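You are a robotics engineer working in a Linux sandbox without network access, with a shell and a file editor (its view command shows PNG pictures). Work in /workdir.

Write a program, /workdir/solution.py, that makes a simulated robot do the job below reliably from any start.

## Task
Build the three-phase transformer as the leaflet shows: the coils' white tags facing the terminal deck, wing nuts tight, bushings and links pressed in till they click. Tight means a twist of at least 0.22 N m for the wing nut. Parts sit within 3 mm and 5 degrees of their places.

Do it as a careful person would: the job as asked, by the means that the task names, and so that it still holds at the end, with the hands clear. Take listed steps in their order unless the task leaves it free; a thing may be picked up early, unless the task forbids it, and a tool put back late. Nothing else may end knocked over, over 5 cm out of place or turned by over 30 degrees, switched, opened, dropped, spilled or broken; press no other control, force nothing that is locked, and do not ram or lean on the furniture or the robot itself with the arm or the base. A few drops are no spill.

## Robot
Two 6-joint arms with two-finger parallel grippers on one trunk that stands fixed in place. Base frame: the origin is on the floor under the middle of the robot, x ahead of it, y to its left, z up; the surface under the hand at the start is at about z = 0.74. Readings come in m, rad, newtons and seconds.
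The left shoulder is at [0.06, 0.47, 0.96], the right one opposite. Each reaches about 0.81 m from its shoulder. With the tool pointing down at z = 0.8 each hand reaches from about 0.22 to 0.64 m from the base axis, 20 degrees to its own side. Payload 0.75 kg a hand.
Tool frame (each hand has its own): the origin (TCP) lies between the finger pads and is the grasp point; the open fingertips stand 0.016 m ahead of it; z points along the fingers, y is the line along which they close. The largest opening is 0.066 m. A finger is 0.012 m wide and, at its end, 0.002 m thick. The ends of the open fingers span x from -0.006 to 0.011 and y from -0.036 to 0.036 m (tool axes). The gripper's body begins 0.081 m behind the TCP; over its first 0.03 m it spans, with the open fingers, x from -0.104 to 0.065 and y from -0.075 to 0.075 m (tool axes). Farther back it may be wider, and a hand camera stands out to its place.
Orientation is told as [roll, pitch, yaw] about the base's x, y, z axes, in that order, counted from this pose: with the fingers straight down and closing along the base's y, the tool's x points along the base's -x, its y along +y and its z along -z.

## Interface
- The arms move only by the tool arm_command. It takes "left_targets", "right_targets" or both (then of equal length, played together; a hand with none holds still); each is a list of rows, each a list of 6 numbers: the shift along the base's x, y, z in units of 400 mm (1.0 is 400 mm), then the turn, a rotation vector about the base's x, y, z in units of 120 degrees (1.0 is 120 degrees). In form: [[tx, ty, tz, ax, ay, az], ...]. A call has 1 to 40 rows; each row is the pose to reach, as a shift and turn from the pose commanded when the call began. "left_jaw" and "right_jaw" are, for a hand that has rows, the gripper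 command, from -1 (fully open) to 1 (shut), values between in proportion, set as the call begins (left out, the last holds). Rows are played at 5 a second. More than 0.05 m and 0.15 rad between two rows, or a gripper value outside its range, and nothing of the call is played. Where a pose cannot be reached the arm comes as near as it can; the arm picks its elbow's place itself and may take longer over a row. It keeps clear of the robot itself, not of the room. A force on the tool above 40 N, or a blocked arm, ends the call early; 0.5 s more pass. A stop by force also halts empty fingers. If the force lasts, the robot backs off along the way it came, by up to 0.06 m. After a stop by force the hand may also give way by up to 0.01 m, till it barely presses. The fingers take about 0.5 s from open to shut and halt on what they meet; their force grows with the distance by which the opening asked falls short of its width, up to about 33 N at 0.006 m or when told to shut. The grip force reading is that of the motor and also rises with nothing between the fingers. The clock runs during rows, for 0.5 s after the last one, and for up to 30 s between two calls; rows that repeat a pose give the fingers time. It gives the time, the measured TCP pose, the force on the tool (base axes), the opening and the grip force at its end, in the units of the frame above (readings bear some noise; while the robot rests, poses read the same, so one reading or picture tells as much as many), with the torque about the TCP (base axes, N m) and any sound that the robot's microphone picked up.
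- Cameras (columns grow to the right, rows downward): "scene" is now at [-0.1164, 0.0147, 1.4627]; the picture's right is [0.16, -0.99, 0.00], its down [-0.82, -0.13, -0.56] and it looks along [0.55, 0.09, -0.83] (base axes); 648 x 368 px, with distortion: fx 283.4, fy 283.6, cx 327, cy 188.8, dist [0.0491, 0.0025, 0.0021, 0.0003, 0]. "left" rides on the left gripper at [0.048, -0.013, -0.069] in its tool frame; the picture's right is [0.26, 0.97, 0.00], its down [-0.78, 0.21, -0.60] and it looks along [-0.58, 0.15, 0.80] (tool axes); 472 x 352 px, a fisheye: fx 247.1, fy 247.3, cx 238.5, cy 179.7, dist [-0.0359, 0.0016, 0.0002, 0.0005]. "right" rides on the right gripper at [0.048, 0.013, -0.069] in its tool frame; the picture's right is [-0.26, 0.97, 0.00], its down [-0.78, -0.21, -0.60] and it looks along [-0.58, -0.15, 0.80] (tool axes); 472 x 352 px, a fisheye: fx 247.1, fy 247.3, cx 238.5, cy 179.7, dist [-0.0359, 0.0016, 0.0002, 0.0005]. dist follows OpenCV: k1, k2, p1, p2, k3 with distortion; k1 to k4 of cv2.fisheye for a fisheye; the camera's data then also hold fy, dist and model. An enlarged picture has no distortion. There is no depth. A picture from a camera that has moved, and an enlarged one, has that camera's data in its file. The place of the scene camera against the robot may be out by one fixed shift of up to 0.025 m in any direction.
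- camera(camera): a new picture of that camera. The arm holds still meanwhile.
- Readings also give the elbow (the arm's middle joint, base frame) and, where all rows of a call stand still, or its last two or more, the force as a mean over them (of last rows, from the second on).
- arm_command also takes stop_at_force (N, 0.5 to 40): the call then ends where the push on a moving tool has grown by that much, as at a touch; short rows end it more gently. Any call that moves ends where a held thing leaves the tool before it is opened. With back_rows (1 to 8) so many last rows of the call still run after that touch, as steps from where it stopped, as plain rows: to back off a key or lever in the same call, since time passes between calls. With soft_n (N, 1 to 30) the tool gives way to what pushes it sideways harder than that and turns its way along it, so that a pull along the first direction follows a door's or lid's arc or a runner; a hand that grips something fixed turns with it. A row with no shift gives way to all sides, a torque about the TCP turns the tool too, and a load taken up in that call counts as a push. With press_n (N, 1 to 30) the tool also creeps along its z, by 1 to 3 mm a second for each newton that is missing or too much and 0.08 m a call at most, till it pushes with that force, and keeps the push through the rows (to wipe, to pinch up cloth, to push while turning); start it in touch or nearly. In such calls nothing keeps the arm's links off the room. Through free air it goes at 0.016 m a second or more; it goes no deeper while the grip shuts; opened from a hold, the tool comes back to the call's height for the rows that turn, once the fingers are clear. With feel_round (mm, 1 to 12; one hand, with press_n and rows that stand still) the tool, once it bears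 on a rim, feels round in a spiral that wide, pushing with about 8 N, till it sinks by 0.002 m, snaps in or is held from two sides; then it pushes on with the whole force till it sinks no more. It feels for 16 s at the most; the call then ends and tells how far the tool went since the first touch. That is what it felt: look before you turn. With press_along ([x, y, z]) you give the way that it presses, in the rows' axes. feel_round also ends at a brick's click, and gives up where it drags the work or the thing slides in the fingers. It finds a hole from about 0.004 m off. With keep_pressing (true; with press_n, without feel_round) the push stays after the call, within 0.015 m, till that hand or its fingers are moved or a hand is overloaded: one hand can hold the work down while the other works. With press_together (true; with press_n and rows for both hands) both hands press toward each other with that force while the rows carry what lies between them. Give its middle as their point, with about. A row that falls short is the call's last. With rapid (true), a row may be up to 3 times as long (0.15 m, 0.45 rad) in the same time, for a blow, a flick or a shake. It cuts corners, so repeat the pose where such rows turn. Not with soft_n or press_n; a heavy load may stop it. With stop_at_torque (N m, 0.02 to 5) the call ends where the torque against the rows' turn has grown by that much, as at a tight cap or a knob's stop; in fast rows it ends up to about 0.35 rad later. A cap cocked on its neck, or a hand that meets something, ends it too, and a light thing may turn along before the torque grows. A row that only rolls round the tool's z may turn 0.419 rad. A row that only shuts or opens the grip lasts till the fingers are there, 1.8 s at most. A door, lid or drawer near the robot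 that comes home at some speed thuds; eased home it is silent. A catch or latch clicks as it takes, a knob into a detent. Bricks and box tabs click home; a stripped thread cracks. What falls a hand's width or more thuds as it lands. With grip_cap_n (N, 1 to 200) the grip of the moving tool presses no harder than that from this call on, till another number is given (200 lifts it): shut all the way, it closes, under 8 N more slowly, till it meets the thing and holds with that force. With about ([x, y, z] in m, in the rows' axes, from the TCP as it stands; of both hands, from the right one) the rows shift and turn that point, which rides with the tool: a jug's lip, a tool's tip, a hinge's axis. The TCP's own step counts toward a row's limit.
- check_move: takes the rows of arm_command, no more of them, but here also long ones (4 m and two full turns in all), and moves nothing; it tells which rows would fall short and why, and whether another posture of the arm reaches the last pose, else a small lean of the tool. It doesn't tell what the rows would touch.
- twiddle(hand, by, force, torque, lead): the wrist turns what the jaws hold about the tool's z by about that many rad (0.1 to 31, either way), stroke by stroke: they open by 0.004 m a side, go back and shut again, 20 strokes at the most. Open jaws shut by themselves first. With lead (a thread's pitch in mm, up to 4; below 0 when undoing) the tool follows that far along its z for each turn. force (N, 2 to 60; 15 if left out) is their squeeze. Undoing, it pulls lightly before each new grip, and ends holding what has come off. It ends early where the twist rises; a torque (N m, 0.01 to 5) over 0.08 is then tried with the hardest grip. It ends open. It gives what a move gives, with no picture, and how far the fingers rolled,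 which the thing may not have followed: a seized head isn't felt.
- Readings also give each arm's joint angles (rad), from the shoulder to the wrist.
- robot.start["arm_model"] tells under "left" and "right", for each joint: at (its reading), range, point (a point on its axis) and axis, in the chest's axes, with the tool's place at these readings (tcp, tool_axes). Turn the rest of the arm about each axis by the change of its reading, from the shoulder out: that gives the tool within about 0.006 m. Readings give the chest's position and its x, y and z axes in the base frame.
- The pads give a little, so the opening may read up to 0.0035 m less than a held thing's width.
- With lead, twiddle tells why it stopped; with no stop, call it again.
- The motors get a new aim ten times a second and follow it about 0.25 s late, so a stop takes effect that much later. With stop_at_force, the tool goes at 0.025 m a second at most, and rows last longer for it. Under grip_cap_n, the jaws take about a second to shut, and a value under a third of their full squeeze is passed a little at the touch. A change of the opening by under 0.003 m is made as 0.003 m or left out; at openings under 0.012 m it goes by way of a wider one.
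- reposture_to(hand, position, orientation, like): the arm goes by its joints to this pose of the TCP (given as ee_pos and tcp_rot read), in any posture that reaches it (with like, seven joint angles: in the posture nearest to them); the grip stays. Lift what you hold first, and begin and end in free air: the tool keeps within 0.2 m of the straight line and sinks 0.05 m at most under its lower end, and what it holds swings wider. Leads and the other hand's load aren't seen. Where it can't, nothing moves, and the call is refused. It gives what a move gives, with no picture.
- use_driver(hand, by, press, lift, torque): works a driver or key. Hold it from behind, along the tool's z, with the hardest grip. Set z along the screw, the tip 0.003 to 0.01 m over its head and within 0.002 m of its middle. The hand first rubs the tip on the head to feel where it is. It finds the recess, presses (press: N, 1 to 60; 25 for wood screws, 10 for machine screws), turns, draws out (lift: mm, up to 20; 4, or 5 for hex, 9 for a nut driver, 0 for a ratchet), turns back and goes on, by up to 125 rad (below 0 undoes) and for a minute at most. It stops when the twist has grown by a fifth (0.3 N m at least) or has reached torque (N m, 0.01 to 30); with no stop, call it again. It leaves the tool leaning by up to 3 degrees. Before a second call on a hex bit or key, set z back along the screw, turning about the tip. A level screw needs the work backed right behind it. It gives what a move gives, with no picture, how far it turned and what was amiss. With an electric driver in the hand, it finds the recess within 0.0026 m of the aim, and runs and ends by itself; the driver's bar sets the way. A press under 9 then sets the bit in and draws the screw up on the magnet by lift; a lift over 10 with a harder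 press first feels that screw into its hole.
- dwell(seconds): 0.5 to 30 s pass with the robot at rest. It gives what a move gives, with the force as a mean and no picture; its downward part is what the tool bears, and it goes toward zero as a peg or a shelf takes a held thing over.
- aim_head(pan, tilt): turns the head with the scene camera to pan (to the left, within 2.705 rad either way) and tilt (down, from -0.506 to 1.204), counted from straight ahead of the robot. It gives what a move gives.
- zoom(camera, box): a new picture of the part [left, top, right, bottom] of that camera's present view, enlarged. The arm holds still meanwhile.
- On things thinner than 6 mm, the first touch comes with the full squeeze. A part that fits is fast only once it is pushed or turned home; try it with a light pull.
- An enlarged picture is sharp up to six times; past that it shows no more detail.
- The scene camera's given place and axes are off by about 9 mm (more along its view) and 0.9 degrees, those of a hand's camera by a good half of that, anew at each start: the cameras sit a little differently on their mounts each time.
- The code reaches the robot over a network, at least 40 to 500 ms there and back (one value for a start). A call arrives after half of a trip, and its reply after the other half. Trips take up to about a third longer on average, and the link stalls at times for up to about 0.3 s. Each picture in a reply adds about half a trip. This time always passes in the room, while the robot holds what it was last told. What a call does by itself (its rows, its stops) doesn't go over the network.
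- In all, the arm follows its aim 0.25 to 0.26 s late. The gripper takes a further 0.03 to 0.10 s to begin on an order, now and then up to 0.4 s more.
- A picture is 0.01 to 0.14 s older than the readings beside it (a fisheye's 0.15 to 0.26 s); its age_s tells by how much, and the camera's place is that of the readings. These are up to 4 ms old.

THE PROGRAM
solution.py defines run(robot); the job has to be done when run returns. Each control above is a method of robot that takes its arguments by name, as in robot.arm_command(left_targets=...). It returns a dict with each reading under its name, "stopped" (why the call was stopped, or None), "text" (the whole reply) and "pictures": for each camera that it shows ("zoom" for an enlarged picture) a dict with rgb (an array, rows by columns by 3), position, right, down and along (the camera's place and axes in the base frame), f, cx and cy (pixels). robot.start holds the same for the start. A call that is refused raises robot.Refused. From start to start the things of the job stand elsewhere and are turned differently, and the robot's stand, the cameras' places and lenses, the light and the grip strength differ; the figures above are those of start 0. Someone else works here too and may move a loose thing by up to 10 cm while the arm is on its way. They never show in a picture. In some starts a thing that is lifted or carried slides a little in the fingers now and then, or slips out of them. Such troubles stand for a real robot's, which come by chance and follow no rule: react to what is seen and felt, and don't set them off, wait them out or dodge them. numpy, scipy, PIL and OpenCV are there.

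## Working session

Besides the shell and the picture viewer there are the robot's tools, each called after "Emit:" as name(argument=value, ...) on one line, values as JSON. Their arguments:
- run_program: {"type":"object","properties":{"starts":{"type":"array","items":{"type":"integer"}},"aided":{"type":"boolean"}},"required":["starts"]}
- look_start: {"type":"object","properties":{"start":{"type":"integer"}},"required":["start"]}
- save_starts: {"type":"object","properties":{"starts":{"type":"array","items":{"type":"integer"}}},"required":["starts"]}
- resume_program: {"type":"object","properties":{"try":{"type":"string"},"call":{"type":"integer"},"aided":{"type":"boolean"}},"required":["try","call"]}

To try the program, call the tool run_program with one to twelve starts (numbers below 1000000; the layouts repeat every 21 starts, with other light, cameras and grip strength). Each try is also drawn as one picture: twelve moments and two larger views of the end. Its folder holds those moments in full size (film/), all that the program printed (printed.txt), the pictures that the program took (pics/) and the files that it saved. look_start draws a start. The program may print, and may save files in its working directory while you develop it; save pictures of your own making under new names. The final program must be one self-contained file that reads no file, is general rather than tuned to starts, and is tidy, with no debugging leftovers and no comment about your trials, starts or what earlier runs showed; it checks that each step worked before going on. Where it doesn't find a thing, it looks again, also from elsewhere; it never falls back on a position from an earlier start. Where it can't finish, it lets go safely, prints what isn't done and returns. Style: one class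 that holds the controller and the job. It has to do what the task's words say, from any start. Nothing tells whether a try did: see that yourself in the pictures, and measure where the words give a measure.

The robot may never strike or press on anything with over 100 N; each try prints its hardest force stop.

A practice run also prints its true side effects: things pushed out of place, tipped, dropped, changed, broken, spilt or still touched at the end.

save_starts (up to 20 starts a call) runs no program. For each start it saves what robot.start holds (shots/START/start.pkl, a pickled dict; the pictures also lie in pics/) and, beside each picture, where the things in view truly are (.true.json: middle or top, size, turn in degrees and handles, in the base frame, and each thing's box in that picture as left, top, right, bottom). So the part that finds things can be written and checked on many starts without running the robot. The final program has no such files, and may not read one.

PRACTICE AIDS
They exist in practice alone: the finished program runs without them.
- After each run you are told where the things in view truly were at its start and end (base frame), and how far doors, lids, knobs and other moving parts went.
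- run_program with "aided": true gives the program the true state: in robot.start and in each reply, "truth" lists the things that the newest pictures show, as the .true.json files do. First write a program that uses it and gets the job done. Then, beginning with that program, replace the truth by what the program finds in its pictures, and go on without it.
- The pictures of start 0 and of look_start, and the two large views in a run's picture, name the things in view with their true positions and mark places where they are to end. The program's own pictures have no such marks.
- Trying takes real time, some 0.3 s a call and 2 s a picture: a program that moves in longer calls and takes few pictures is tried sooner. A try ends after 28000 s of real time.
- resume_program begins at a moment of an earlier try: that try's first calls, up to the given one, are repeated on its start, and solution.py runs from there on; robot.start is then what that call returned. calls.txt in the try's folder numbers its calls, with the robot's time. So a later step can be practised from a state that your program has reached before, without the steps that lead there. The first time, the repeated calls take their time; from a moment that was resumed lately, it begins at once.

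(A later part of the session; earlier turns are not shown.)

```bash
cd /workdir && cat src/models.py src/grips.py src/planning.py
```

```text
# ---------------------------------------------------------------- the kit and the gripper

TABLE = 0.74
PITCH = 68.0
LIMB_FOOT, LIMB_TOP, STUD_TOP = 34.0, 112.0, 142.5
DECK, PIN_X, PIN_TOP, SOCKET_X, SOCKET_TOP = 22.0, -64.2, 35.2, -98.2, 31.5


def base_shape():
    pieces = [box((-119, 35), (-119, 119), (0, 12.4), "grey", seen=False),
              box((-114.8, -44.4), (-97.5, 97.5), (12.4, DECK), "brown", step=4),
              box((-12.7, 12.7), (-82, 82), (12, LIMB_FOOT - 1), "grey", seen=False)]
    for s in (-1, 1):
        pieces += [box(sorted((s * 12.5, s * 21.4)), (-97.7, 97.7), (12.4, LIMB_FOOT), "maroon", step=4),
                   rod(3, (LIMB_TOP, STUD_TOP), "steel", (0, s * PITCH), 0.8, 2)]
        pieces += [rod(10.85, (DECK, SOCKET_TOP), "blue", (SOCKET_X, s * y), 1.5, 2.5) for y in (22, 46.1)]
    for y, paint in ((PITCH, "yellow"), (0, "green"), (-PITCH, "red")):
        pieces += [rod(12.75, (LIMB_FOOT - 1, LIMB_TOP), "grey", (0, y), 1.5),
                   rod(2.5, (DECK, PIN_TOP), "brass", (PIN_X, y), 1.2, 2),
                   box((-104.9, -90.8), (y - 8, y + 8), (DECK, DECK + 0.3), paint, step=2.5)]
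    return shape(*pieces)


def tube(bore, radius, height, paint, lead, bands=()):
    wall = [(radius - 0.7, 0), (radius, 0.7), (radius, height - 0.7), (radius - 0.7, height)]
    stripes = [(radius, z, p) for low, high in bands for z, p in ((low, "copper"), (high, paint))]
    mouth = [(bore, lead), (bore + lead, 0)]
    before, after = mouth + wall[:2], wall[2:] + [(bore + lead, height), (bore, height - lead)] + mouth
    return lathe([(r, z, paint) for r, z in before] + stripes + [(r, z, paint) for r, z in after],
                 solids=[(bore, wall)], step=2.5)


def outer_coil(paint):
    return shape(tube(20.5, 29, 56, paint, 2, [(4, 13.8), (42.2, 52)]),
                 box((22.4, 30.1), (-7.1, 7.1), (11.8, 56.4), "white", step=1.2))


def nut_shape():
    boss = [(7.2, 0), (8, 0.8), (8, 11.4), (7.2, 12.2)]
    wing = [(5, 1.6), (14, 5), (18, 11), (18, 19), (15, 22), (10, 21), (5, 9.9)]
    return shape(lathe([(r, z, "brass") for r, z in [(0, 0)] + boss + [(0, 12.2)]], solids=[(0, boss)], step=1.2),
                 *[hull([(s * x, y, z) for x, z in wing for y in (-2, 2)], "brass", step=1.2) for s in (-1, 1)])


def bushing_shape():
    foot = [(10.7, 0), (11.7, 1), (11.7, 13), (10.7, 14)]
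    sheds = [[(8, z - 2), (12.8, z - 0.3), (12.8, z + 0.3), (8, z + 3)] for z in (16, 25.7, 35.6)]
    profile = [(r, z, "brass") for r, z in [(0, 0)] + foot[:3]]
    profile += [(r, z, "white") for r, z in foot[3:] + sum(sheds, [])[1:] + [(8, 42.8)]]
    profile += [(r, z, "brass") for r, z in [(5.9, 42.8), (5.9, 46.9), (2.9, 46.9), (2.9, 53), (0, 53)]]
    stretches = [foot, [(8, 14), (8, 42.8)], [(5.9, 42.8), (5.9, 46.9)], [(2.9, 46.9), (2.9, 53)]] + sheds
    return shape(lathe(profile, solids=[(0, s) for s in stretches], step=1.5))


def link_shape():
    pin = [(1.1, -8.0), (1.9, -6.4), (1.9, 0)]
    return shape(box((-18, 18), (-7.1, 7.1), (0, 26.2), "blue", 1.0, step=2),
                 *[lathe([(r, z, "brass") for r, z in [(0, -8.3)] + pin], (x, 0), 0.8, [(0, pin)]) for x in (-12, 12)])


def yoke_shape():
    return shape(box((-81, 81), (-12, 12), (0, 21), "grey", sharp=True),
                 *[box((x - 6.5, x + 6.5), (-6.5, 6.5), (20.9, 21.1), "white", step=2) for x in (-PITCH, PITCH)])


def rest_shape():
    return shape(box((-52, 52), (-23, 23), (0, 4.5), "tan"),
                 *[box((x - 9, x + 9), (-14, 14), (4.5, 22), "tan", step=6) for x in (-27, 27)])


def finger_pieces(opening):
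    tip = [(-2.5, 0, 16), (7.5, 0, 16), (-2.5, 1.67, 16), (7.5, 1.67, 16)]
    waist = [(-15.2, 3.44, -20), (17.5, 3.44, -20), (-15.2, 18, -20), (14.4, 18, -20)]
    root = [(x, y, z) for x, z in ((-26, -50), (24, -40), (-26, -81), (22, -81)) for y in (7, 31)]
    pieces = []
    for s in (-1, 1):
        end, rest = (np.array(c) * [1, s, 1] + [0, s * opening / MM / 2, 0] for c in (tip + waist, waist + root))
        pieces += [hull(end, "dark", step=1.5), hull(rest, "dark", seen=False)]
        pieces[-2].edges = pieces[-2].edges[pieces[-2].edges[:, 2] > -0.019]
    return pieces


def palm_pieces(hand):
    side = SIDE[hand]
    blocks = [((-20, 26), (-75, 75), (-111, -81)), ((-22, 26), (-18, 18), (-150, -111)),
              ((-104, -58), (-22, 22), (-128, -84)), ((-60, -20), (-14, 14), (-140, -108)),
              ((26, 50), (side * 8 - 7, side * 8 + 7), (-98, -80)), ((45, 65), (side * 15 - 9, side * 15 + 9), (-90, -70)),
              ((-24, 24), (-30, 30), (-220, -150))]
    return [box(*b, "dark", seen=False) for b in blocks]


@cache
def fingers_shape(millimetres):
    return shape(*finger_pieces(millimetres * MM))


@cache
def gripper_skin(hand, millimetres):
    """Points on the gripper at that opening, and the room that each should keep from other things."""
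    pieces = finger_pieces(millimetres * MM)
    groups = [(pieces[::2], 0.003, 0.001), (pieces[1::2], 0.007, 0.003), (palm_pieces(hand), 0.011, 0.005)]
    points = [skin([s for p in group for s in p.solids], spacing) for group, spacing, _ in groups]
    return np.vstack(points), np.concatenate([np.full(len(p), g[2]) for p, g in zip(points, groups)])


BASE = base_shape()
SHAPES = {"ring": shape(tube(13.55, 28, 11, "tan", 0.9)),
          "inner": shape(tube(13.4, 19.5, 64, "white", 2.3, [(4.5, 59.5)])),
          "yellow": outer_coil("yellow"), "green": outer_coil("green"), "red": outer_coil("red"),
          "yoke": yoke_shape(), "nut": nut_shape(), "bushing": bushing_shape(), "link": link_shape(),
          "rest": rest_shape()}
PLATFORM = (shape(box((-300, 170), (-700, 700), (700, 840), "dark", seen=False)), pose())
LEAFLET = shape(hull([(x, y, z) for x, z in ((125, 0), (255, 280), (320, 280), (320, 0)) for y in (-220, 220)], "white",
                     seen=False))
CLUTTER = shape(box((150, 800), (-700, 700), (700, 810), "dark", seen=False))
# ---------------------------------------------------------------- grips and seats

WIDEST = 0.066


def pinches(width, point, depth, yaws=(0,), cost=0.0):
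    """Tool poses in a part's frame that close on it across the yaw, with the pads that deep over the point (mm)."""
    pad = pose(np.array([-2.5, 0, -depth]) * MM)
    return [(pose(np.array(point) * MM, aimed(yaw, tilt)) @ pad, width * MM, cost)
            for yaw in yaws for tilt in np.radians(np.arange(-175, 180, 10))]


@cache
def grips_of(kind):
    """The ways to hold a part that keep the rest of the gripper off it."""
    quarter, all_round = (np.pi / 2,), np.arange(24) * np.pi / 12
    found = {"ring": lambda: pinches(56, (0, 0, 9), 11),
             "inner": lambda: pinches(39, (0, 0, 54), 10) + pinches(39, (0, 0, 32), 9, cost=0.3),
             "yoke": lambda: pinches(24, (0, 0, 13), 9),
             "nut": lambda: pinches(36, (0, 0, 15), 12, quarter),
             "bushing": lambda: pinches(25.6, (0, 0, 27), 11),
             "link": lambda: pinches(36, (0, 0, 16), 13, quarter)}.get(
        kind, lambda: pinches(58, (0, 0, 47), 11, all_round))()
    usable = []
    for tool, width, cost in found:
        points, margins = gripper_skin("right", int(min(width / MM + 8, 66)))
        if clearance(apply(tool, points), margins, [(SHAPES[kind], pose())]) > 0:
            usable.append((tool, width, cost))
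    tools, widths, costs = map(np.array, zip(*usable))
    return SimpleNamespace(tools=tools, widths=widths, costs=costs)


@cache
def skin_of(kind, spacing=0.008):
    return skin(SHAPES[kind].solids, spacing)


def rough_pinches(tools, part, span):
    """Centre these tool poses on what lies within span of them; returns them, the widths and how unsure each hold is."""
    middle, points = middle_of(part), apply(part.where, skin_of(part.kind, 0.0015 + 0.025 * SHAPES[part.kind].reach))
    points = points[np.linalg.norm((points - middle)[:, :2], axis=1) < 0.045]
    local = (points - tools[:, None, :3, 3]).astype(np.float32) @ tools[:, :3, :3].astype(np.float32)
    back = 0.016 - local[..., 2]
    inside = np.minimum(back, 0.005 + 0.3 * back - np.abs(local[..., 0] - 0.0025))
    inside[(back > 0.036) | (np.abs(local[..., 1]) > span)] = -1
    reaches, slopes, touches = [], [], []
    for side in (1, -1):
        rim, pad, core = (np.where(inside > margin, side * local[..., 1] - 0.095 * back, -1)
                          for margin in (-0.0015, 0.0, 0.003))
        near = pad > pad.max(1, keepdims=True) - 0.0007
        reaches.append(pad.max(1))
        slopes.append((rim.max(1) - core.max(1)) / 0.0045)
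        touches.append((local * near[..., None]).sum(1) / near.sum(1, keepdims=True))
    widths, slope = reaches[0] + reaches[1], np.maximum(*slopes)
    skew = np.linalg.norm((touches[0] - touches[1])[:, ::2], axis=1) / np.maximum(widths, 0.005)
    held = (tools @ pose((touches[0] + touches[1]) / 2))[:, :3, 3]
    lever = np.linalg.norm((held - middle)[:, :2], axis=1) * WEIGHTS.get(part.kind, 0.5)
    sound = (widths > 0.005) & (widths < 0.0595) & (slope < 0.7) & (skew < 1.1) & (lever < 0.06)
    return (tools @ pose(np.outer(reaches[0] - reaches[1], Y) / 2), widths,
            np.where(sound, 2 * sum(slopes) + 2 * skew + 25 * lever, np.inf))


def seat(kind, x, y, z, entry, yaw=None, releases=((0, 0),)):
    """A part's place on the base and the height of what it is threaded over (mm).

    It may be let go in any of the listed ways: so many mm short of its place and leaning by so many degrees.
    """
    where = pose(np.array([x, y, z]) * MM, spin(2, yaw or 0.0))
    ways = [SimpleNamespace(where=nudged(where, np.radians([0, 0, 0, 0, -lean, 0]), apply(where, 0.003 * Z)),
                            gap=gap * MM, lean=lean, cost=0.06 * gap + 0.4 * lean + 3 * (lean > 0)) for gap, lean in releases]
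    return SimpleNamespace(kind=kind, where=where, rise=(entry - z) * MM, releases=ways,
                           mouth=((LIMB_TOP if x == 0 and z < LIMB_TOP else entry) - z) * MM,
                           copies=np.array(ROUND) if yaw is None else KIT[kind].copies)


def seats_in_order():
    limbs = [(0, LIMB_TOP), (PITCH, STUD_TOP), (-PITCH, STUD_TOP)]
    slides = [(gap, 0) for gap in (0, 15, 30, 45, 60)]
    return ([seat("ring", 0, y, LIMB_FOOT, top, None, slides) for y, top in limbs]
            + [seat("inner", 0, y, LIMB_FOOT + 11, top, None, slides[:4]) for y, top in limbs]
            + [seat(kind, 0, y, LIMB_FOOT + 11, top, np.pi, slides[:4]) for kind, (y, top) in zip(COILS, limbs)]
            + [seat("yoke", 0, 0, LIMB_TOP, STUD_TOP, np.pi / 2, [(0, 0), (19, 5), (22, 10), (24, 15), (25, 20)])]
            + [seat("nut", 0, y, LIMB_TOP + 21, STUD_TOP) for y in (PITCH, -PITCH)]
            + [seat("bushing", PIN_X, y, DECK, PIN_TOP) for y in (0, PITCH, -PITCH)]
            + [seat("link", SOCKET_X, y, SOCKET_TOP, SOCKET_TOP + 8.3, np.pi / 2) for y in (34, -34)])
    # ------------------------------------------------------------ planning

    def open_seats(self, kinds=KIT):
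        return [place for place in self.seats if place.kind in kinds and not any(p.seat is place for p in self.parts)]

    @staticmethod
    def station(part, where, rise=LIFT, copies=None, release=None):
        """What every grip of each arm costs with the part at this pose and raised by so much; reach alone, as yet."""
        tools = where @ (KIT[part.kind].copies if copies is None else copies)[:, None] @ grips_of(part.kind).tools
        costs = np.array([awkwardness(hand, tools) + awkwardness(hand, pose(rise * Z) @ tools) for hand in SIDE]) / 2
        costs = np.where(tools[..., 2, 2] < -0.2, costs + (release.cost if release else 0), np.inf)
        return SimpleNamespace(where=where, rise=rise, release=release, tools=tools, costs=costs, least=costs.min(1),
                               checked=set())

    def seat_stations(self, part, place):
        return [self.station(part, pose(way.gap * Z) @ self.base @ way.where, place.rise + HOVER - way.gap, place.copies,
                             way) for way in place.releases]

    def crowding(self, arm, things, tool, width, rise=LIFT):
        """The cost of how near the hand comes to things as it closes in, lets go or lifts there."""
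        least = 0.007
        stops = [(tool @ pose(-back * Z), min(width + 0.008, WIDEST)) for back in (0, 0.02, STAND_OFF)]
        stops += [(pose(height * Z) @ tool, width) for height in np.linspace(0, rise, int(rise / 0.025) + 2)[1:]]
        for stop, opening in stops:
            least, above = self.room(arm, solve_arm(arm.hand, stop), opening, things, least)
            if least < 0 or above < -0.0005 or np.isinf(awkwardness(arm.hand, stop, 0.05)):
                return np.inf
        return 2.5 * (1 - least / 0.007) ** 2

    def cheapest(self, part, ways):
        """The first move of the cheapest of these chains of stations, or None."""
        grips, things = grips_of(part.kind), self.things(part)
        while True:
            legs = [[a.least + b.least + grips.costs for a, b in zip(way, way[1:])] for way in ways]
            totals = [sum(leg.min() + RELAY_COST for leg in way) for way in legs]
            ways = [way for way, total in zip(ways, totals) if total < np.inf]
            if not ways:
                return None
            legs = [leg for leg, total in zip(legs, totals) if total < np.inf]
            best = int(np.argmin([total for total in totals if total < np.inf]))
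            chosen, settled = [], True
            for i, leg in enumerate(legs[best]):
                side, grip = np.unravel_index(np.argmin(leg), leg.shape)
                for place in ways[best][i:i + 2]:
                    copy = np.argmin(place.costs[side, :, grip])
                    arm, tool, width = self.arms[side], place.tools[copy, grip], grips.widths[grip]
                    chosen.append((arm, tool, width))
                    if (side, copy, grip) not in place.checked:
                        place.checked.add((side, copy, grip))
                        place.costs[side, copy, grip] += self.crowding(arm, things, tool, width, place.rise)
                        place.least[side, grip], settled = place.costs[side, :, grip].min(), False
            if settled:
                (arm, take, width), end = chosen[0], ways[best][1]
                return SimpleNamespace(cost=min(totals), part=part, arm=arm, take=take, put=chosen[1][1], width=width,
                                       aside=0.0, end=end.where, release=end.release, rough=False)

    def free_spots(self, part, count):
        """Places within easy reach, far from other things and from each other."""
        cells = np.array(list(product(np.arange(0.3, 0.53, 0.02), np.arange(-0.5, 0.51, 0.02))))
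        inside = cv2.distanceTransform(self.top, cv2.DIST_L2, 3) * CELL
        edge = inside[np.searchsorted(MAP_X, cells[:, 0]), np.searchsorted(MAP_Y, cells[:, 1])]
        points = np.vstack([apply(where, skin(body.solids, 0.03) if body is BASE else body.corners)[:, :2]
                            for body, where in self.things(part)[len(self.fixtures):]])
        space = np.minimum(np.linalg.norm(cells[:, None] - points, axis=2).min(1), np.minimum(edge, 0.12))
        space -= SHAPES[part.kind].reach
        spots = []
        while len(spots) < count and space.max() > 0.008:
            spots.append(cells[np.argmax(space - 0.04 * np.abs(cells - (0.4, 0)).sum(1) * (space > 0.008))])
            space[np.linalg.norm(cells - spots[-1], axis=1) < 0.1] = 0
        return spots

    def plan(self, part, place):
        """How to bring the part to its seat or, by way of the table, nearer to it; None if there is no way."""
        start, goals = self.station(part, part.where), self.seat_stations(part, place)
        direct = self.cheapest(part, [(start, goal) for goal in goals])
        if direct and direct.cost < 2 * RELAY_COST:
            return direct
        lies = [up for up in KIT[part.kind].ups if up @ part.where[2, :3] > 0.9 or up[2] > 0.9]
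        relays = [self.station(part, resting(part.kind, up, spot, yaw))
                  for spot in self.free_spots(part, 6) for up in lies
                  for yaw in np.arange(0, 2 * np.pi / (len(KIT[part.kind].copies) if up[2] > 0.9 else 1) - 0.01, np.pi / 6)]
        return self.cheapest(part, [(start, goal) for goal in goals] + list(product([start], relays, goals)))

    def rough_offers(self, arm, part, by_wall):
        """Many tool poses of any slant that pinch the part, or a hollow part's wall: cost, pose and width of each."""
        top, count, tools = apply(part.where, SHAPES[part.kind].corners)[:, 2].max(), 40000, np.zeros((0, 4, 4))
        for _ in range(25):
            yaw, roll, tilt = self.random.uniform((-np.pi, -0.6, -1.3), (np.pi, 0.6, 1.3), (count, 3)).T
            axes = spin(2, yaw) @ spin(0, roll) @ spin(1, tilt) @ DOWN
            pads = middle_of(part) + self.random.uniform(-0.012, 0.012, (count, 3))
            pads += axes[:, :, 1] * self.random.choice((-1, 1), (count, 1)) * by_wall * WALLS.get(part.kind, 0)
            pads[:, 2] = self.random.uniform(max(top - 0.02, TABLE + 0.003), top, count)
            drawn = pose(pads - axes @ (0.0025, 0, 0.01), axes)
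            tools = np.concatenate([tools, drawn[np.isfinite(awkwardness(arm.hand, drawn))]])
            if len(tools) > 6000:
                break
        offers = []
        for batch in np.split(tools, np.arange(500, len(tools), 500)):
            batch, widths, costs = rough_pinches(batch, part, 0.014 if by_wall else 1)
            costs += (awkwardness(arm.hand, batch) + awkwardness(arm.hand, pose(LIFT * Z) @ batch)) / 2 + by_wall
            offers += [offer for offer in zip(costs, batch, widths) if offer[0] < np.inf]
        return sorted(offers, key=lambda offer: offer[0])

    def rough_grip(self, part, things):
        """The best grip that can take the part from among these things, or None; closing may drag the part aside."""
        best, itself = SimpleNamespace(cost=np.inf), [(SHAPES[part.kind], part.where)]
        for by_wall, arm in product((False, True)[:1 + (part.kind in WALLS)], self.arms):
            offers = self.rough_offers(arm, part, by_wall) if best.cost > 3 * by_wall else []
            for (cost, tool, width), aside in product(offers, ASIDES):
                cost, tool, span = cost + 60 * abs(aside), tool @ pose(aside * Y), width + 2 * abs(aside)
                if cost >= best.cost or span > 0.0595:
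                    continue
                touch = -min(self.room(arm, solve_arm(arm.hand, tool), min(span + 0.008, WIDEST), itself, 0.001))
                if touch < (0.0035 if by_wall else 0.0005):
                    cost += 500 * max(touch, 0) + self.crowding(arm, things, tool, span)
                    if cost < best.cost:
                        best = SimpleNamespace(cost=cost, part=part, arm=arm, take=tool, width=width, aside=aside,
                                               release=None, rough=True)
        return best if best.cost < np.inf else None

    def choose_spot(self, move, lies):
        """Complete a move that ends on the table, with the part lying in one of these ways; None if there is no room."""
        part, arm, things, offers = move.part, move.arm, self.things(move.part), []
        goals = np.min([goal.least for goal in self.seat_stations(part, self.open_seats([part.kind])[0])], 0)
        for lie, spot, yaw in product(lies, self.free_spots(part, 6), np.arange(12) * np.pi / 6):
            middle, low = apply(lie, SHAPES[part.kind].middle), apply(lie, SHAPES[part.kind].corners)[:, 2].min()
            end = nudged(lie, np.r_[spot - middle[:2], TABLE - low, 0, 0, yaw], middle)
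            put = end @ inverse(part.where) @ move.take @ pose(-move.aside * Y)
            onward = self.station(part, end).least
            effort = awkwardness(arm.hand, np.array([put, pose(LIFT * Z) @ put])).mean()
            offers.append((effort + min((onward + goals).min(), 2 * RELAY_COST + onward.min()), end, put))
        least = np.inf
        for cost, end, put in sorted(offers, key=lambda offer: offer[0]):
            if cost < least:
                cost += self.crowding(arm, things, pose(0.001 * Z) @ put, move.width)
                if cost < least:
                    least, move.end, move.put = cost, end, put
        return move if least < np.inf else None

    def plan_shift(self, part, depth=2):
        """A move that takes the part to a roomy place, or else one that clears a part out of its way; or None."""
        move = self.rough_grip(part, self.things(part))
        if move or depth == 0:
            return move and self.choose_spot(move, [part.where])
        movable = [p for p in self.loose() if p is not part and p.kind != "rest"]
        wanted = self.rough_grip(part, [thing for thing in self.things(part) if not any(thing[1] is p.where for p in movable)])
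        for other in movable if wanted else ():
            if np.isinf(self.crowding(wanted.arm, [(SHAPES[other.kind], other.where)], wanted.take, wanted.width)):
                return self.plan_shift(other, depth - 1)
        return None

    def next_move(self, place):
        """The best move toward filling this seat, or None."""
        parts = self.loose(place.kind)
        moves = [move for move in (self.plan(part, place) for part in parts) if move]
        moves = moves or [move for move in map(self.plan_shift, parts) if move]
        return min(moves, key=lambda move: move.cost, default=None)

    def hemmed_in(self, part):
        """Whether the parts that go onto the base before this one would make it hard to take."""
        order = [place.kind for place in self.seats]
        coming = [(SHAPES[place.kind], self.base @ place.where) for place in self.seats[:order.index(part.kind)]]
        fixed = self.fixtures + [(BASE, self.base)]
        if not coming or np.linalg.norm(middle_of(part) - self.base[:3, 3]) > 0.2:
            return False
        now, later = self.rough_grip(part, fixed), self.rough_grip(part, fixed + coming)
        return now is not None and (later is None or later.cost > now.cost + 1.5)
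```

```bash
cd /workdir && cat src/handling.py src/survey.py exp/common.py exp/e4.py exp/e5.py exp/e7.py exp/e9.py
```

```text
    # ------------------------------------------------------------ picking up

    def sight_part(self, arm, part, radius):
        """Fit a part on the table to a picture from the hand."""
        body, others = SHAPES[part.kind], self.blockers(part)
        view = self.hand_view(arm, middle_of(part) + (body.reach * 0.7 + radius) * CUBE)
        where = slide(view, body, part.where, radius, others)[0]
        return fit_part(view, part.kind, where, part.where, belief((8, 8, 2), (2, 2, 15)), others, (16, 12, 8, 6, 4, 3))

    def sight_load(self, arm):
        """Find how the held part sits in the fingers; False if the picture doesn't show it there."""
        body = SHAPES[arm.held.kind]
        view = self.hand_view(arm, apply(self.tool(arm) @ arm.grip, body.middle + (body.corners - body.middle) * 1.3))
        tool, others = self.tool(arm), [(fingers_shape(round(arm.opening / MM)), self.tool(arm), 0.0007)]
        expected, prior = tool @ arm.grip, belief((4, 1, 4), (2, 10, 2), tool[:3, :3])
        starts = [expected, slide(view, body, expected, 0.008, others)[0]]
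        found = max((fit_part(view, arm.held.kind, start, expected, prior, others, (20, 14, 10, 7, 5, 4, 3))
                     for start in starts), key=lambda fit: fit.score)
        if found.score > 0.4:
            arm.grip = inverse(tool) @ found.where
        return found.score > 0.4

    def pick(self, move):
        """Take a part as planned; True once it is lifted and seen in the fingers."""
        arm, part = move.arm, move.part
        planned = part.where
        spare = self.room(arm, solve_arm(arm.hand, move.take), move.width + 0.008, self.things(part), 0.008)[0]
        self.set_jaws(arm, min(move.width + 0.008 + spare, WIDEST))
        if not self.travel(arm, solve_arm(arm.hand, move.take @ pose(-STAND_OFF * Z))):
            return False
        for radius, back in ((0.015, 0.02), (0.004, 0.0)):
            found = self.sight_part(arm, part, radius)
            if found.score < 0.4:
                return False
            part.where = found.where
            change = offset(part.where, planned, middle_of(part))
            if np.linalg.norm(change[:3]) > 0.012 or abs(change[5]) > 0.2:
                return False
            goal = nudged(move.take, change * [1, 1, 1, 0, 0, 1], apply(planned, SHAPES[part.kind].middle))
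            if not self.glide(arm, goal @ pose(-back * Z), 0.008):
                return False
        grip = inverse(self.tool(arm)) @ part.where
        grip[1, 3] -= apply(grip, SHAPES[part.kind].middle)[1]
        self.set_jaws(arm, 0.0)
        if not -0.0045 < arm.opening - move.width < 0.003:
            return False
        arm.held, arm.grip = part, grip
        return self.glide(arm, pose(LIFT * Z) @ self.tool(arm), 0.008) and self.sight_load(arm)

    # ------------------------------------------------------------ setting down

    @staticmethod
    def upright_goal(arm, where, tool, copies):
        """The tool pose near the given one that brings the held part to this pose, or to one that looks the same."""
        twist = (inverse(where) @ tool @ arm.grip)[:2, :2]
        yaw, step = np.arctan2(twist[1, 0] - twist[0, 1], np.trace(twist)), 2 * np.pi / len(copies)
        yaw = yaw if len(copies) > 2 else np.round(yaw / step) * step
        return where @ pose(rotation=spin(2, yaw)) @ inverse(arm.grip)

    def sight_seat(self, arm, place):
        """The base's pose as the hand's camera sees it round this seat."""
        middle = apply(self.base @ place.where, (0, 0, place.mouth / 2 - 0.015))
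        view = self.hand_view(arm, middle + 0.38 * np.linalg.norm(middle - (self.tool(arm) @ arm.lens)[:3, 3]) * CUBE)
        found = refine([view], BASE, self.base, self.base, belief(1.5, 0.5), self.blockers(BASE), (12, 9, 6, 4, 3, 3))
        return found.where if found.score > 0.4 and found.support > 25 else self.base

    def let_go(self, arm, width):
        """Open the fingers and draw back along them."""
        part, tool = arm.held, self.tool(arm)
        part.where = tool @ arm.grip
        spare = self.room(arm, self.joints(arm), width + 0.008, self.things(part), 0.008)[0]
        self.set_jaws(arm, min(width + 0.008 + max(spare, 0), WIDEST))
        arm.held = None
        return self.glide(arm, tool @ pose(-STAND_OFF * Z), 0.008)

    def set_down(self, move):
        """Put the held part on the table where the plan wants it."""
        arm = move.arm
        goal = self.upright_goal(arm, move.end, move.put, KIT[move.part.kind].copies)
        return (self.travel(arm, solve_arm(arm.hand, pose(LIFT * Z) @ goal)) and self.glide(arm, pose(0.006 * Z) @ goal)
                and self.glide(arm, pose(-0.001 * Z) @ goal, 0.003, touching=True) and self.let_go(arm, move.width))

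    def lower(self, arm, goal, heights, **options):
        """Go down to these heights over the goal in turn; False where the tool stays behind."""
        for height in heights:
            if not self.glide(arm, pose(height * Z) @ goal, 0.005, **options):
                return False
            if self.tool(arm)[2, 3] - goal[2, 3] > height + 0.004:
                return False
        return True

    def push(self, arm, forces, point):
        """Bear straight down at this point with these forces in turn; returns what the robot tells."""
        q = self.joints(arm)
        effort = -jacobian(arm.hand, q, point)[2]
        return self.follow(arm, [q] * len(forces), [force * effort for force in forces], touching=True, rest=2)[1]

    def thread(self, move, place, depth):
        """Get the held part that deep into the mouth of its seat; returns the tool's pose with the part fully home."""
        arm, home = move.arm, self.base @ place.where
        put = pose(home[:3, 3] - move.end[:3, 3]) @ move.put
        goal = self.upright_goal(arm, home, put, place.copies)
        if not self.travel(arm, solve_arm(arm.hand, pose((place.rise + HOVER) * Z) @ goal)):
            return None
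        for attempt in range(9):
            if not (self.glide(arm, pose((place.mouth + 0.007) * Z) @ goal, 0.006) and self.sight_load(arm)):
                return None
            goal = self.upright_goal(arm, self.sight_seat(arm, place) @ place.where, put, place.copies)
            aside = pose(spin(2, 2.4 * attempt) @ X * 0.0007 * np.sqrt(max(attempt - 1, 0)))
            for _ in range(3):
                self.glide(arm, pose((place.mouth + 0.003) * Z) @ aside @ goal, 0.005)
                if np.linalg.norm((aside @ goal - self.tool(arm))[:2, 3]) < 0.0009:
                    break
            self.glide(arm, pose((place.mouth - depth - 0.002) * Z) @ aside @ goal, 0.003, touching=True)
            if self.tool(arm)[2, 3] - goal[2, 3] > place.mouth - depth:
                self.push(arm, (2, 4, 6), apply(self.tool(arm) @ arm.grip, (0, 0, 0)))
            if self.tool(arm)[2, 3] - goal[2, 3] < place.mouth - depth:
                return goal
        return None

    def slip_on(self, move, place):
        """Lower a ring, a coil or the yoke onto the limbs as far as the hand can go, and let it go."""
        goal = self.thread(move, place, 0.005)
        if goal is None:
            return False
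        self.lower(move.arm, goal, [(move.end - self.base @ place.where)[2, 3] + 0.001], touching=True)
        return self.let_go(move.arm, move.width)
    # ------------------------------------------------------------ surveying the table

    def find_base(self):
        """Look for the base from the head, in several directions if need be."""
        for pan in (0.0, 0.25, -0.25):
            self.call("aim_head", pan=pan, tilt=0.9)
            self.lenses = dict(self.lenses, scene=self.call("camera", camera="scene")["pictures"]["scene"])
            view = self.scene_view(np.array(list(product((0.36, 0.8), pan + np.array([-0.38, 0.38]), (TABLE, 0.85)))))
            eye, fits = view.where[:3, 3], []
            tries = [slide(view, BASE, pose((x, pan + y, TABLE)), 0.035)
                     for x, y in product(np.arange(0.44, 0.75, 0.06), np.arange(-0.27, 0.28, 0.06))]
            for where, _ in sorted(tries, key=lambda entry: -entry[1])[:5]:
                where = pose(eye + (where[:3, 3] - eye) * (TABLE - eye[2]) / (where[2, 3] - eye[2]))
                fits.append(refine([view], BASE, where, where, belief((30, 30, 1), (0.5, 0.5, 15)), (), (6, 5, 4, 3, 3)))
            best = max(fits, key=lambda fit: fit.support)
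            if best.score > 0.55 and best.support > 150:
                self.base = pose((*best.where[:2, 3], TABLE), spin(2, turn_of(best.where)[2]))
                return True
        return False

    def calibrate(self):
        """Learn where the base stands and how far the arms' and the cameras' readings are out."""
        if not (all(self.park(arm) for arm in self.arms) and self.find_base()):
            return False
        self.fixtures = [PLATFORM, (LEAFLET, self.base), (CLUTTER, pose())]
        for arm in self.arms:
            if not any(self.calibrate_lens(arm) > 0.6 for _ in range(3)):
                return False
        for arm in self.arms:
            if not (any(self.calibrate_arm(arm) for _ in range(3)) and self.park(arm)):
                return False
        self.fixtures = [PLATFORM, (LEAFLET, self.base)]
        view, where = self.scene_view(apply(self.base, BASE.corners * 1.4)), self.base
        for radius in (0.05, 0.012):
            where = slide(view, BASE, where, radius)[0]
        found = refine([view], BASE, where, where, belief(20, 0.9), (), (10, 8, 6, 4, 3, 3))
        self.scene_fix = self.base @ inverse(found.where)
        return found.score > 0.5

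    def loose(self, kind=None):
        held = [arm.held for arm in self.arms]
        return [p for p in self.parts if p.seat is None and kind in (None, p.kind) and not any(p is h for h in held)]

    def missing(self, kind):
        return KIT[kind].count - sum(part.kind == kind for part in self.parts)

    def gather(self, views):
        """Add the parts that these views show and that are not known yet."""
        for usual in (True, False):
            for kind in KIT:
                if self.missing(kind):
                    ups = KIT[kind].ups[:1] if usual else KIT[kind].ups
                    others = self.blockers() + [(*fixture, 0.0) for fixture in self.fixtures]
                    self.parts += [SimpleNamespace(kind=kind, where=fit.where, seat=None)
                                   for fit in seek(views, kind, self.missing(kind), self.top, others, ups)]

    def survey(self):
        """Look over the whole table from the head and bring the list of loose parts up to date."""
        for arm in self.arms:
            self.park(arm)
        views = [self.scene_view(np.array(list(product(xs, (y - 0.22, y + 0.22), (TABLE, TABLE + 0.06)))))
                 for xs in ((0.18, 0.52), (0.46, 0.82)) for y in (-0.51, -0.17, 0.17, 0.51)]
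        if self.top is None:
            self.top = table_top(views)
        for part in self.loose():
            body, others, middle = SHAPES[part.kind], self.blockers(part), middle_of(part)
            view = max(views, key=lambda v: (v.size / 2 - np.abs(project(v, middle)[0] - v.size / 2)).min())
            found = refine([view], body, part.where, part.where, belief(3, 3), others, (6, 4, 3, 3))
            if found.score < 0.45 and found.count > 0.4 * len(outline(view, body, part.where).index):
                self.parts = [p for p in self.parts if p is not part]
        self.gather(views)
def fetch(s,place):
    for attempt in range(5):
        t0=time.time(); ms=[m for m in (s.plan(p,place) for p in s.loose(place.kind)) if m]
        if not ms: s.say('no plan',place.kind); return None
        m=min(ms,key=lambda m:m.cost); a=m.arm
        s.say('MOVE',place.kind,a.hand,'direct' if m.direct else 'relay',f'{m.cost:.1f}',middle_of(m.part),desc(m.take),desc(m.put),m.end[:3,3],f'plan {time.time()-t0:.0f}s')
        s.park([b for b in s.arms if b is not a][0])
        if not s.pick(m):
            s.say('pick failed')
            if a.held: return None
            s.set_jaws(a,min(m.width+0.012,WIDEST)); s.glide(a,s.tool(a)@pose(-0.03*Z)); s.survey(); continue
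        if m.direct: return m
        s.say('set down',s.set_down(m))

def begin(s):
    s.say('calibrated',s.calibrate(),[s.sighted(a) for a in s.arms],[np.degrees(a.offsets) for a in s.arms],s.base[:3,3]*1000,np.degrees(turn_of(s.base)))
    E=np.array([offset(s.base@t,chain(a.hand,m+a.offsets)[0],chain(a.hand,m+a.offsets)[0][:3,3]) for a,m,t in s.sightings])*1000; s.say('resid',E.std(0),np.abs(E).max(0))
    s.survey(); s.say('parts',len(s.parts)); s.checkpoint('surveyed')

def tr(s,name,near=None):
    s.call('camera',camera='scene')
    T=[t for t in getattr(s,'truth',[]) if name in t['name'] and (near is None or np.linalg.norm(np.array(t['centre'])-near)<0.05)]
    s.say('   TRUTH',[(t['centre'],t['yaw'],t['tilt'],t['foot_top_z'][0]) for t in T]); return T
def arc(s,a,pivot,angle,start=None):
    t=s.tool(a) if start is None else start; n=int(abs(angle)/0.05)+1
    tools=np.array([nudged(t,np.r_[0,0,0,0,0,angle*(i+1)/n],pivot) for i in range(n)])
    ok=np.isfinite(awkwardness(a.hand,tools)); k=n if ok.all() else int(np.argmin(ok))
    return tools[:k]
def sweep(s,a,piv,tilt,flip=0,step=7):
    H=np.radians(np.arange(120,-121,-step)); pad=pose(np.array([-2.5,0,-4])*MM)
    T=np.array([pose(piv+0.015*Z,aimed(h,np.radians(tilt))@spin(2,flip))@pad for h in H]); q=solve_arm(a.hand,T)
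    ok=np.isfinite(awkwardness(a.hand,T,0.08))&(q[:,2]-ELBOW_SET>0.45)
    runs=np.split(np.arange(len(H)),np.nonzero(~ok)[0]); r=max(runs,key=len); r=r[ok[r]]
    return T[r],q[r]
def experiment(s):
    begin(s)
    S=seats_in_order()
    place=S[9]; m=fetch(s,place)
    if m is None: return
    ok=s.slip_on(m,place); s.say('slipped on',ok)
    if not ok: return
    m.part.where=s.base@place.where; m.part.seat=place; s.peek(m.part.where[:3,3],.1); s.checkpoint(place.kind)
    for place in (S[12],S[15]):
        m=fetch(s,place)
        if m is None: continue
        a=m.arm; s.checkpoint('holding '+place.kind)
        goal=s.thread(m,place,0.003); s.say('threaded',goal is not None); s.peek(s.tool(a)[:3,3],.05)
        if goal is None: return
        for F in (4,8,12,16,20,25,30):
            w=s.push(a,(F-2,F),apply(s.tool(a)@a.grip,(0,0,0))); s.say('height',round((s.tool(a)[2,3]-goal[2,3])*1000,1))
            if 'click' in w: break
        s.peek(s.tool(a)[:3,3],.05); s.sight_load(a); s.sight_seat(a,place)
        s.push(a,(F/2,0),apply(s.tool(a)@a.grip,(0,0,0)))
        s.let_go(a,m.width); s.sight_part(a,m.part,0.005); s.say('off seat',offset(m.part.where,s.base@place.where,middle_of(m.part))*1000)
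        m.part.where=s.base@place.where; m.part.seat=place; s.peek(m.part.where[:3,3],.05); s.checkpoint(place.kind)
def tr(s,name):
    s.call('camera',camera='scene')
    s.say('   TRUTH',[{k:v for k,v in t.items() if k not in('box','size')} for t in getattr(s,'truth',[]) if name in str(t.get('name'))])
def arc(s,a,pivot,angle,start=None):
    t=s.tool(a) if start is None else start; n=int(abs(angle)/0.05)+1
    tools=np.array([nudged(t,np.r_[0,0,0,0,0,angle*(i+1)/n],pivot) for i in range(n)])
    ok=np.isfinite(awkwardness(a.hand,tools)); k=n if ok.all() else int(np.argmin(ok))
    return tools[:k]
def experiment(s):
    s.restore('012_start0/ckpt_88.pkl')
    place=seats_in_order()[11]; m=fetch(s,place); a=m.arm; s.checkpoint('holding nut')
    home=s.base@place.where; piv=home[:3,3]
    goal=s.upright_goal(a,home,m.put,place.copies)
    back=arc(s,a,piv,0.7,pose(0.02*Z)@goal); s.say('back',len(back)); put=pose(-0.02*Z)@back[-1]
    s.travel(a,solve_arm(a.hand,pose(0.025*Z)@put))
    s.glide(a,pose(0.017*Z)@put,0.006); s.sight_load(a); goal=s.upright_goal(a,s.sight_seat(a,place)@place.where,put,place.copies)
    H=lambda: s.say('height',round((s.tool(a)[2,3]-goal[2,3])*1000,1),'T',a.torque)
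    for h in (0.013,0.012,0.004): s.glide(a,pose(h*Z)@goal,0.003,touching=h<0.01); H()
    tr(s,'nut'); s.push(a,(1,3),piv); H(); tr(s,'nut'); s.peek(piv,0.04); s.sight_load(a); s.checkpoint('on stud')
    for i in range(4):
        ts=arc(s,a,piv,-0.35)
        if not len(ts): break
        qs=list(solve_arm(a.hand,ts)); s.say(s.follow(a,qs,[-3*jacobian(a.hand,q,piv)[2] for q in qs],touching=True)[0],len(qs)); H(); tr(s,'nut')
    s.peek(piv,0.04); s.sight_load(a); s.push(a,(0,),piv); s.let_go(a,m.width); tr(s,'nut'); s.peek(piv,0.04); s.sight_part(a,m.part,0.005); s.checkpoint('let go')
def experiment(s):
    s.restore('015_start0/ckpt_15.pkl')
    place=seats_in_order()[11]; a=s.arms[1]; home=s.base@place.where; piv=home[:3,3]+[0,-0.001,-0.001]
    T,q=sweep(s,a,piv,35); s.say('sweep',len(q)*7-7,desc(T[0]),desc(T[-1]),q[0],q[-1])
    s.follow(a,list(joint_steps(a.hand,s.joints(a),q[0])))
    J=a.hand+'_jaw'; q=list(q); last=-30; total=0
    for i in range(30):
        r=s.follow(a,[q[0]]*5+q,touching=True,rest=0,grip_cap_n=20,stop_at_torque=0.3,**{J:1.0})
        m=offset(s.tool(a),T[-1],piv)*1000
        t=tr(s,'nut',piv)[0]; d=(last-t['yaw'])%360; last=t['yaw']; total+=d
        s.say('stroke',i,d,total,r[0],'w',round(a.opening*1000,1),'g',s.last[a.hand+'_gripper_force'],'err',m[:3].round(1),m[5].round(),'F',a.force.round(),'T',a.torque)
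        if 'crack' in r[1]: break
        k=int(np.argmin([np.linalg.norm(turn_of(t_[:3,:3]@s.tool(a)[:3,:3].T)) for t_ in T]))
        r=s.follow(a,[s.joints(a)]*3+q[k::-1],rest=0,**{J:1-0.048/0.033}); s.checkpoint()
        if t['foot_top_z'][0]<0.8735: break
def experiment(s):
    s.restore('012_start5/ckpt_59.pkl'); a=s.arms[1]; h='right'
    a.held=s.loose('yoke')[0]; a.grip=pose(); WEIGHTS['yoke']=6.3
    bent,play=droop(h,s.joints(a),6.3); a.lean=np.array([0,-1,1,0,1,-1.]); a.command=a.motors-bent+a.lean*play
    def tell(label):
        q=a.motors; tau=jacobian(h,q).T@np.r_[a.force,a.torque]; t=s.tool(a)
        s.say(label,'r',round(np.linalg.norm((t[:3,3]-SHOULDER[h])[:2])*1000),'z',round(t[2,3]*1000,1),'q',(q[1:3]*1000).round(),'G',round(droop(h,q)[0][1]*265,2),'tau',tau[1:3].round(1),'Fz',a.force[2],'w',a.opening)
    def at(r,z,hd=0.0): return pose(SHOULDER[h]*[1,1,0]+[r*np.cos(hd),r*np.sin(hd),z],aimed(hd,np.radians(55)))
    s.follow(a,joint_steps(h,s.joints(a),solve_arm(h,at(0.5,0.82))))
    for r in (0.64,0.69,0.73):
        s.follow(a,s.line(a,at(r,0.81))); s.follow(a,s.line(a,at(r,0.756),0.008),touching=True); tell('low ')
        stop=s.follow(a,s.line(a,at(r,0.82),0.008),touching=True)[0]; tell('rise')
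        stop=s.follow(a,s.line(a,at(r-0.01,0.85),0.008),touching=True)[0]; tell('more')
        q=s.joints(a); up=np.array([0,-0.02,0,0,0,0]); jerk=np.array([0,0,0.07,0,-0.07,0])
        for k in (0.5,1):
            s.follow(a,[q+up,q+up,q+up-k*jerk,q+2*up,q+3*up,q+4*up,q+5*up],touching=True); tell('jerk'); q=s.joints(a)
        s.follow(a,s.line(a,at(r,0.756),0.008),touching=True); tell('low ')
        stop=s.follow(a,s.line(a,at(r,0.79),0.008)+s.line(a,at(0.56,0.85),0.015,at(r,0.79)),touching=True)[0]; tell('in  ')
```

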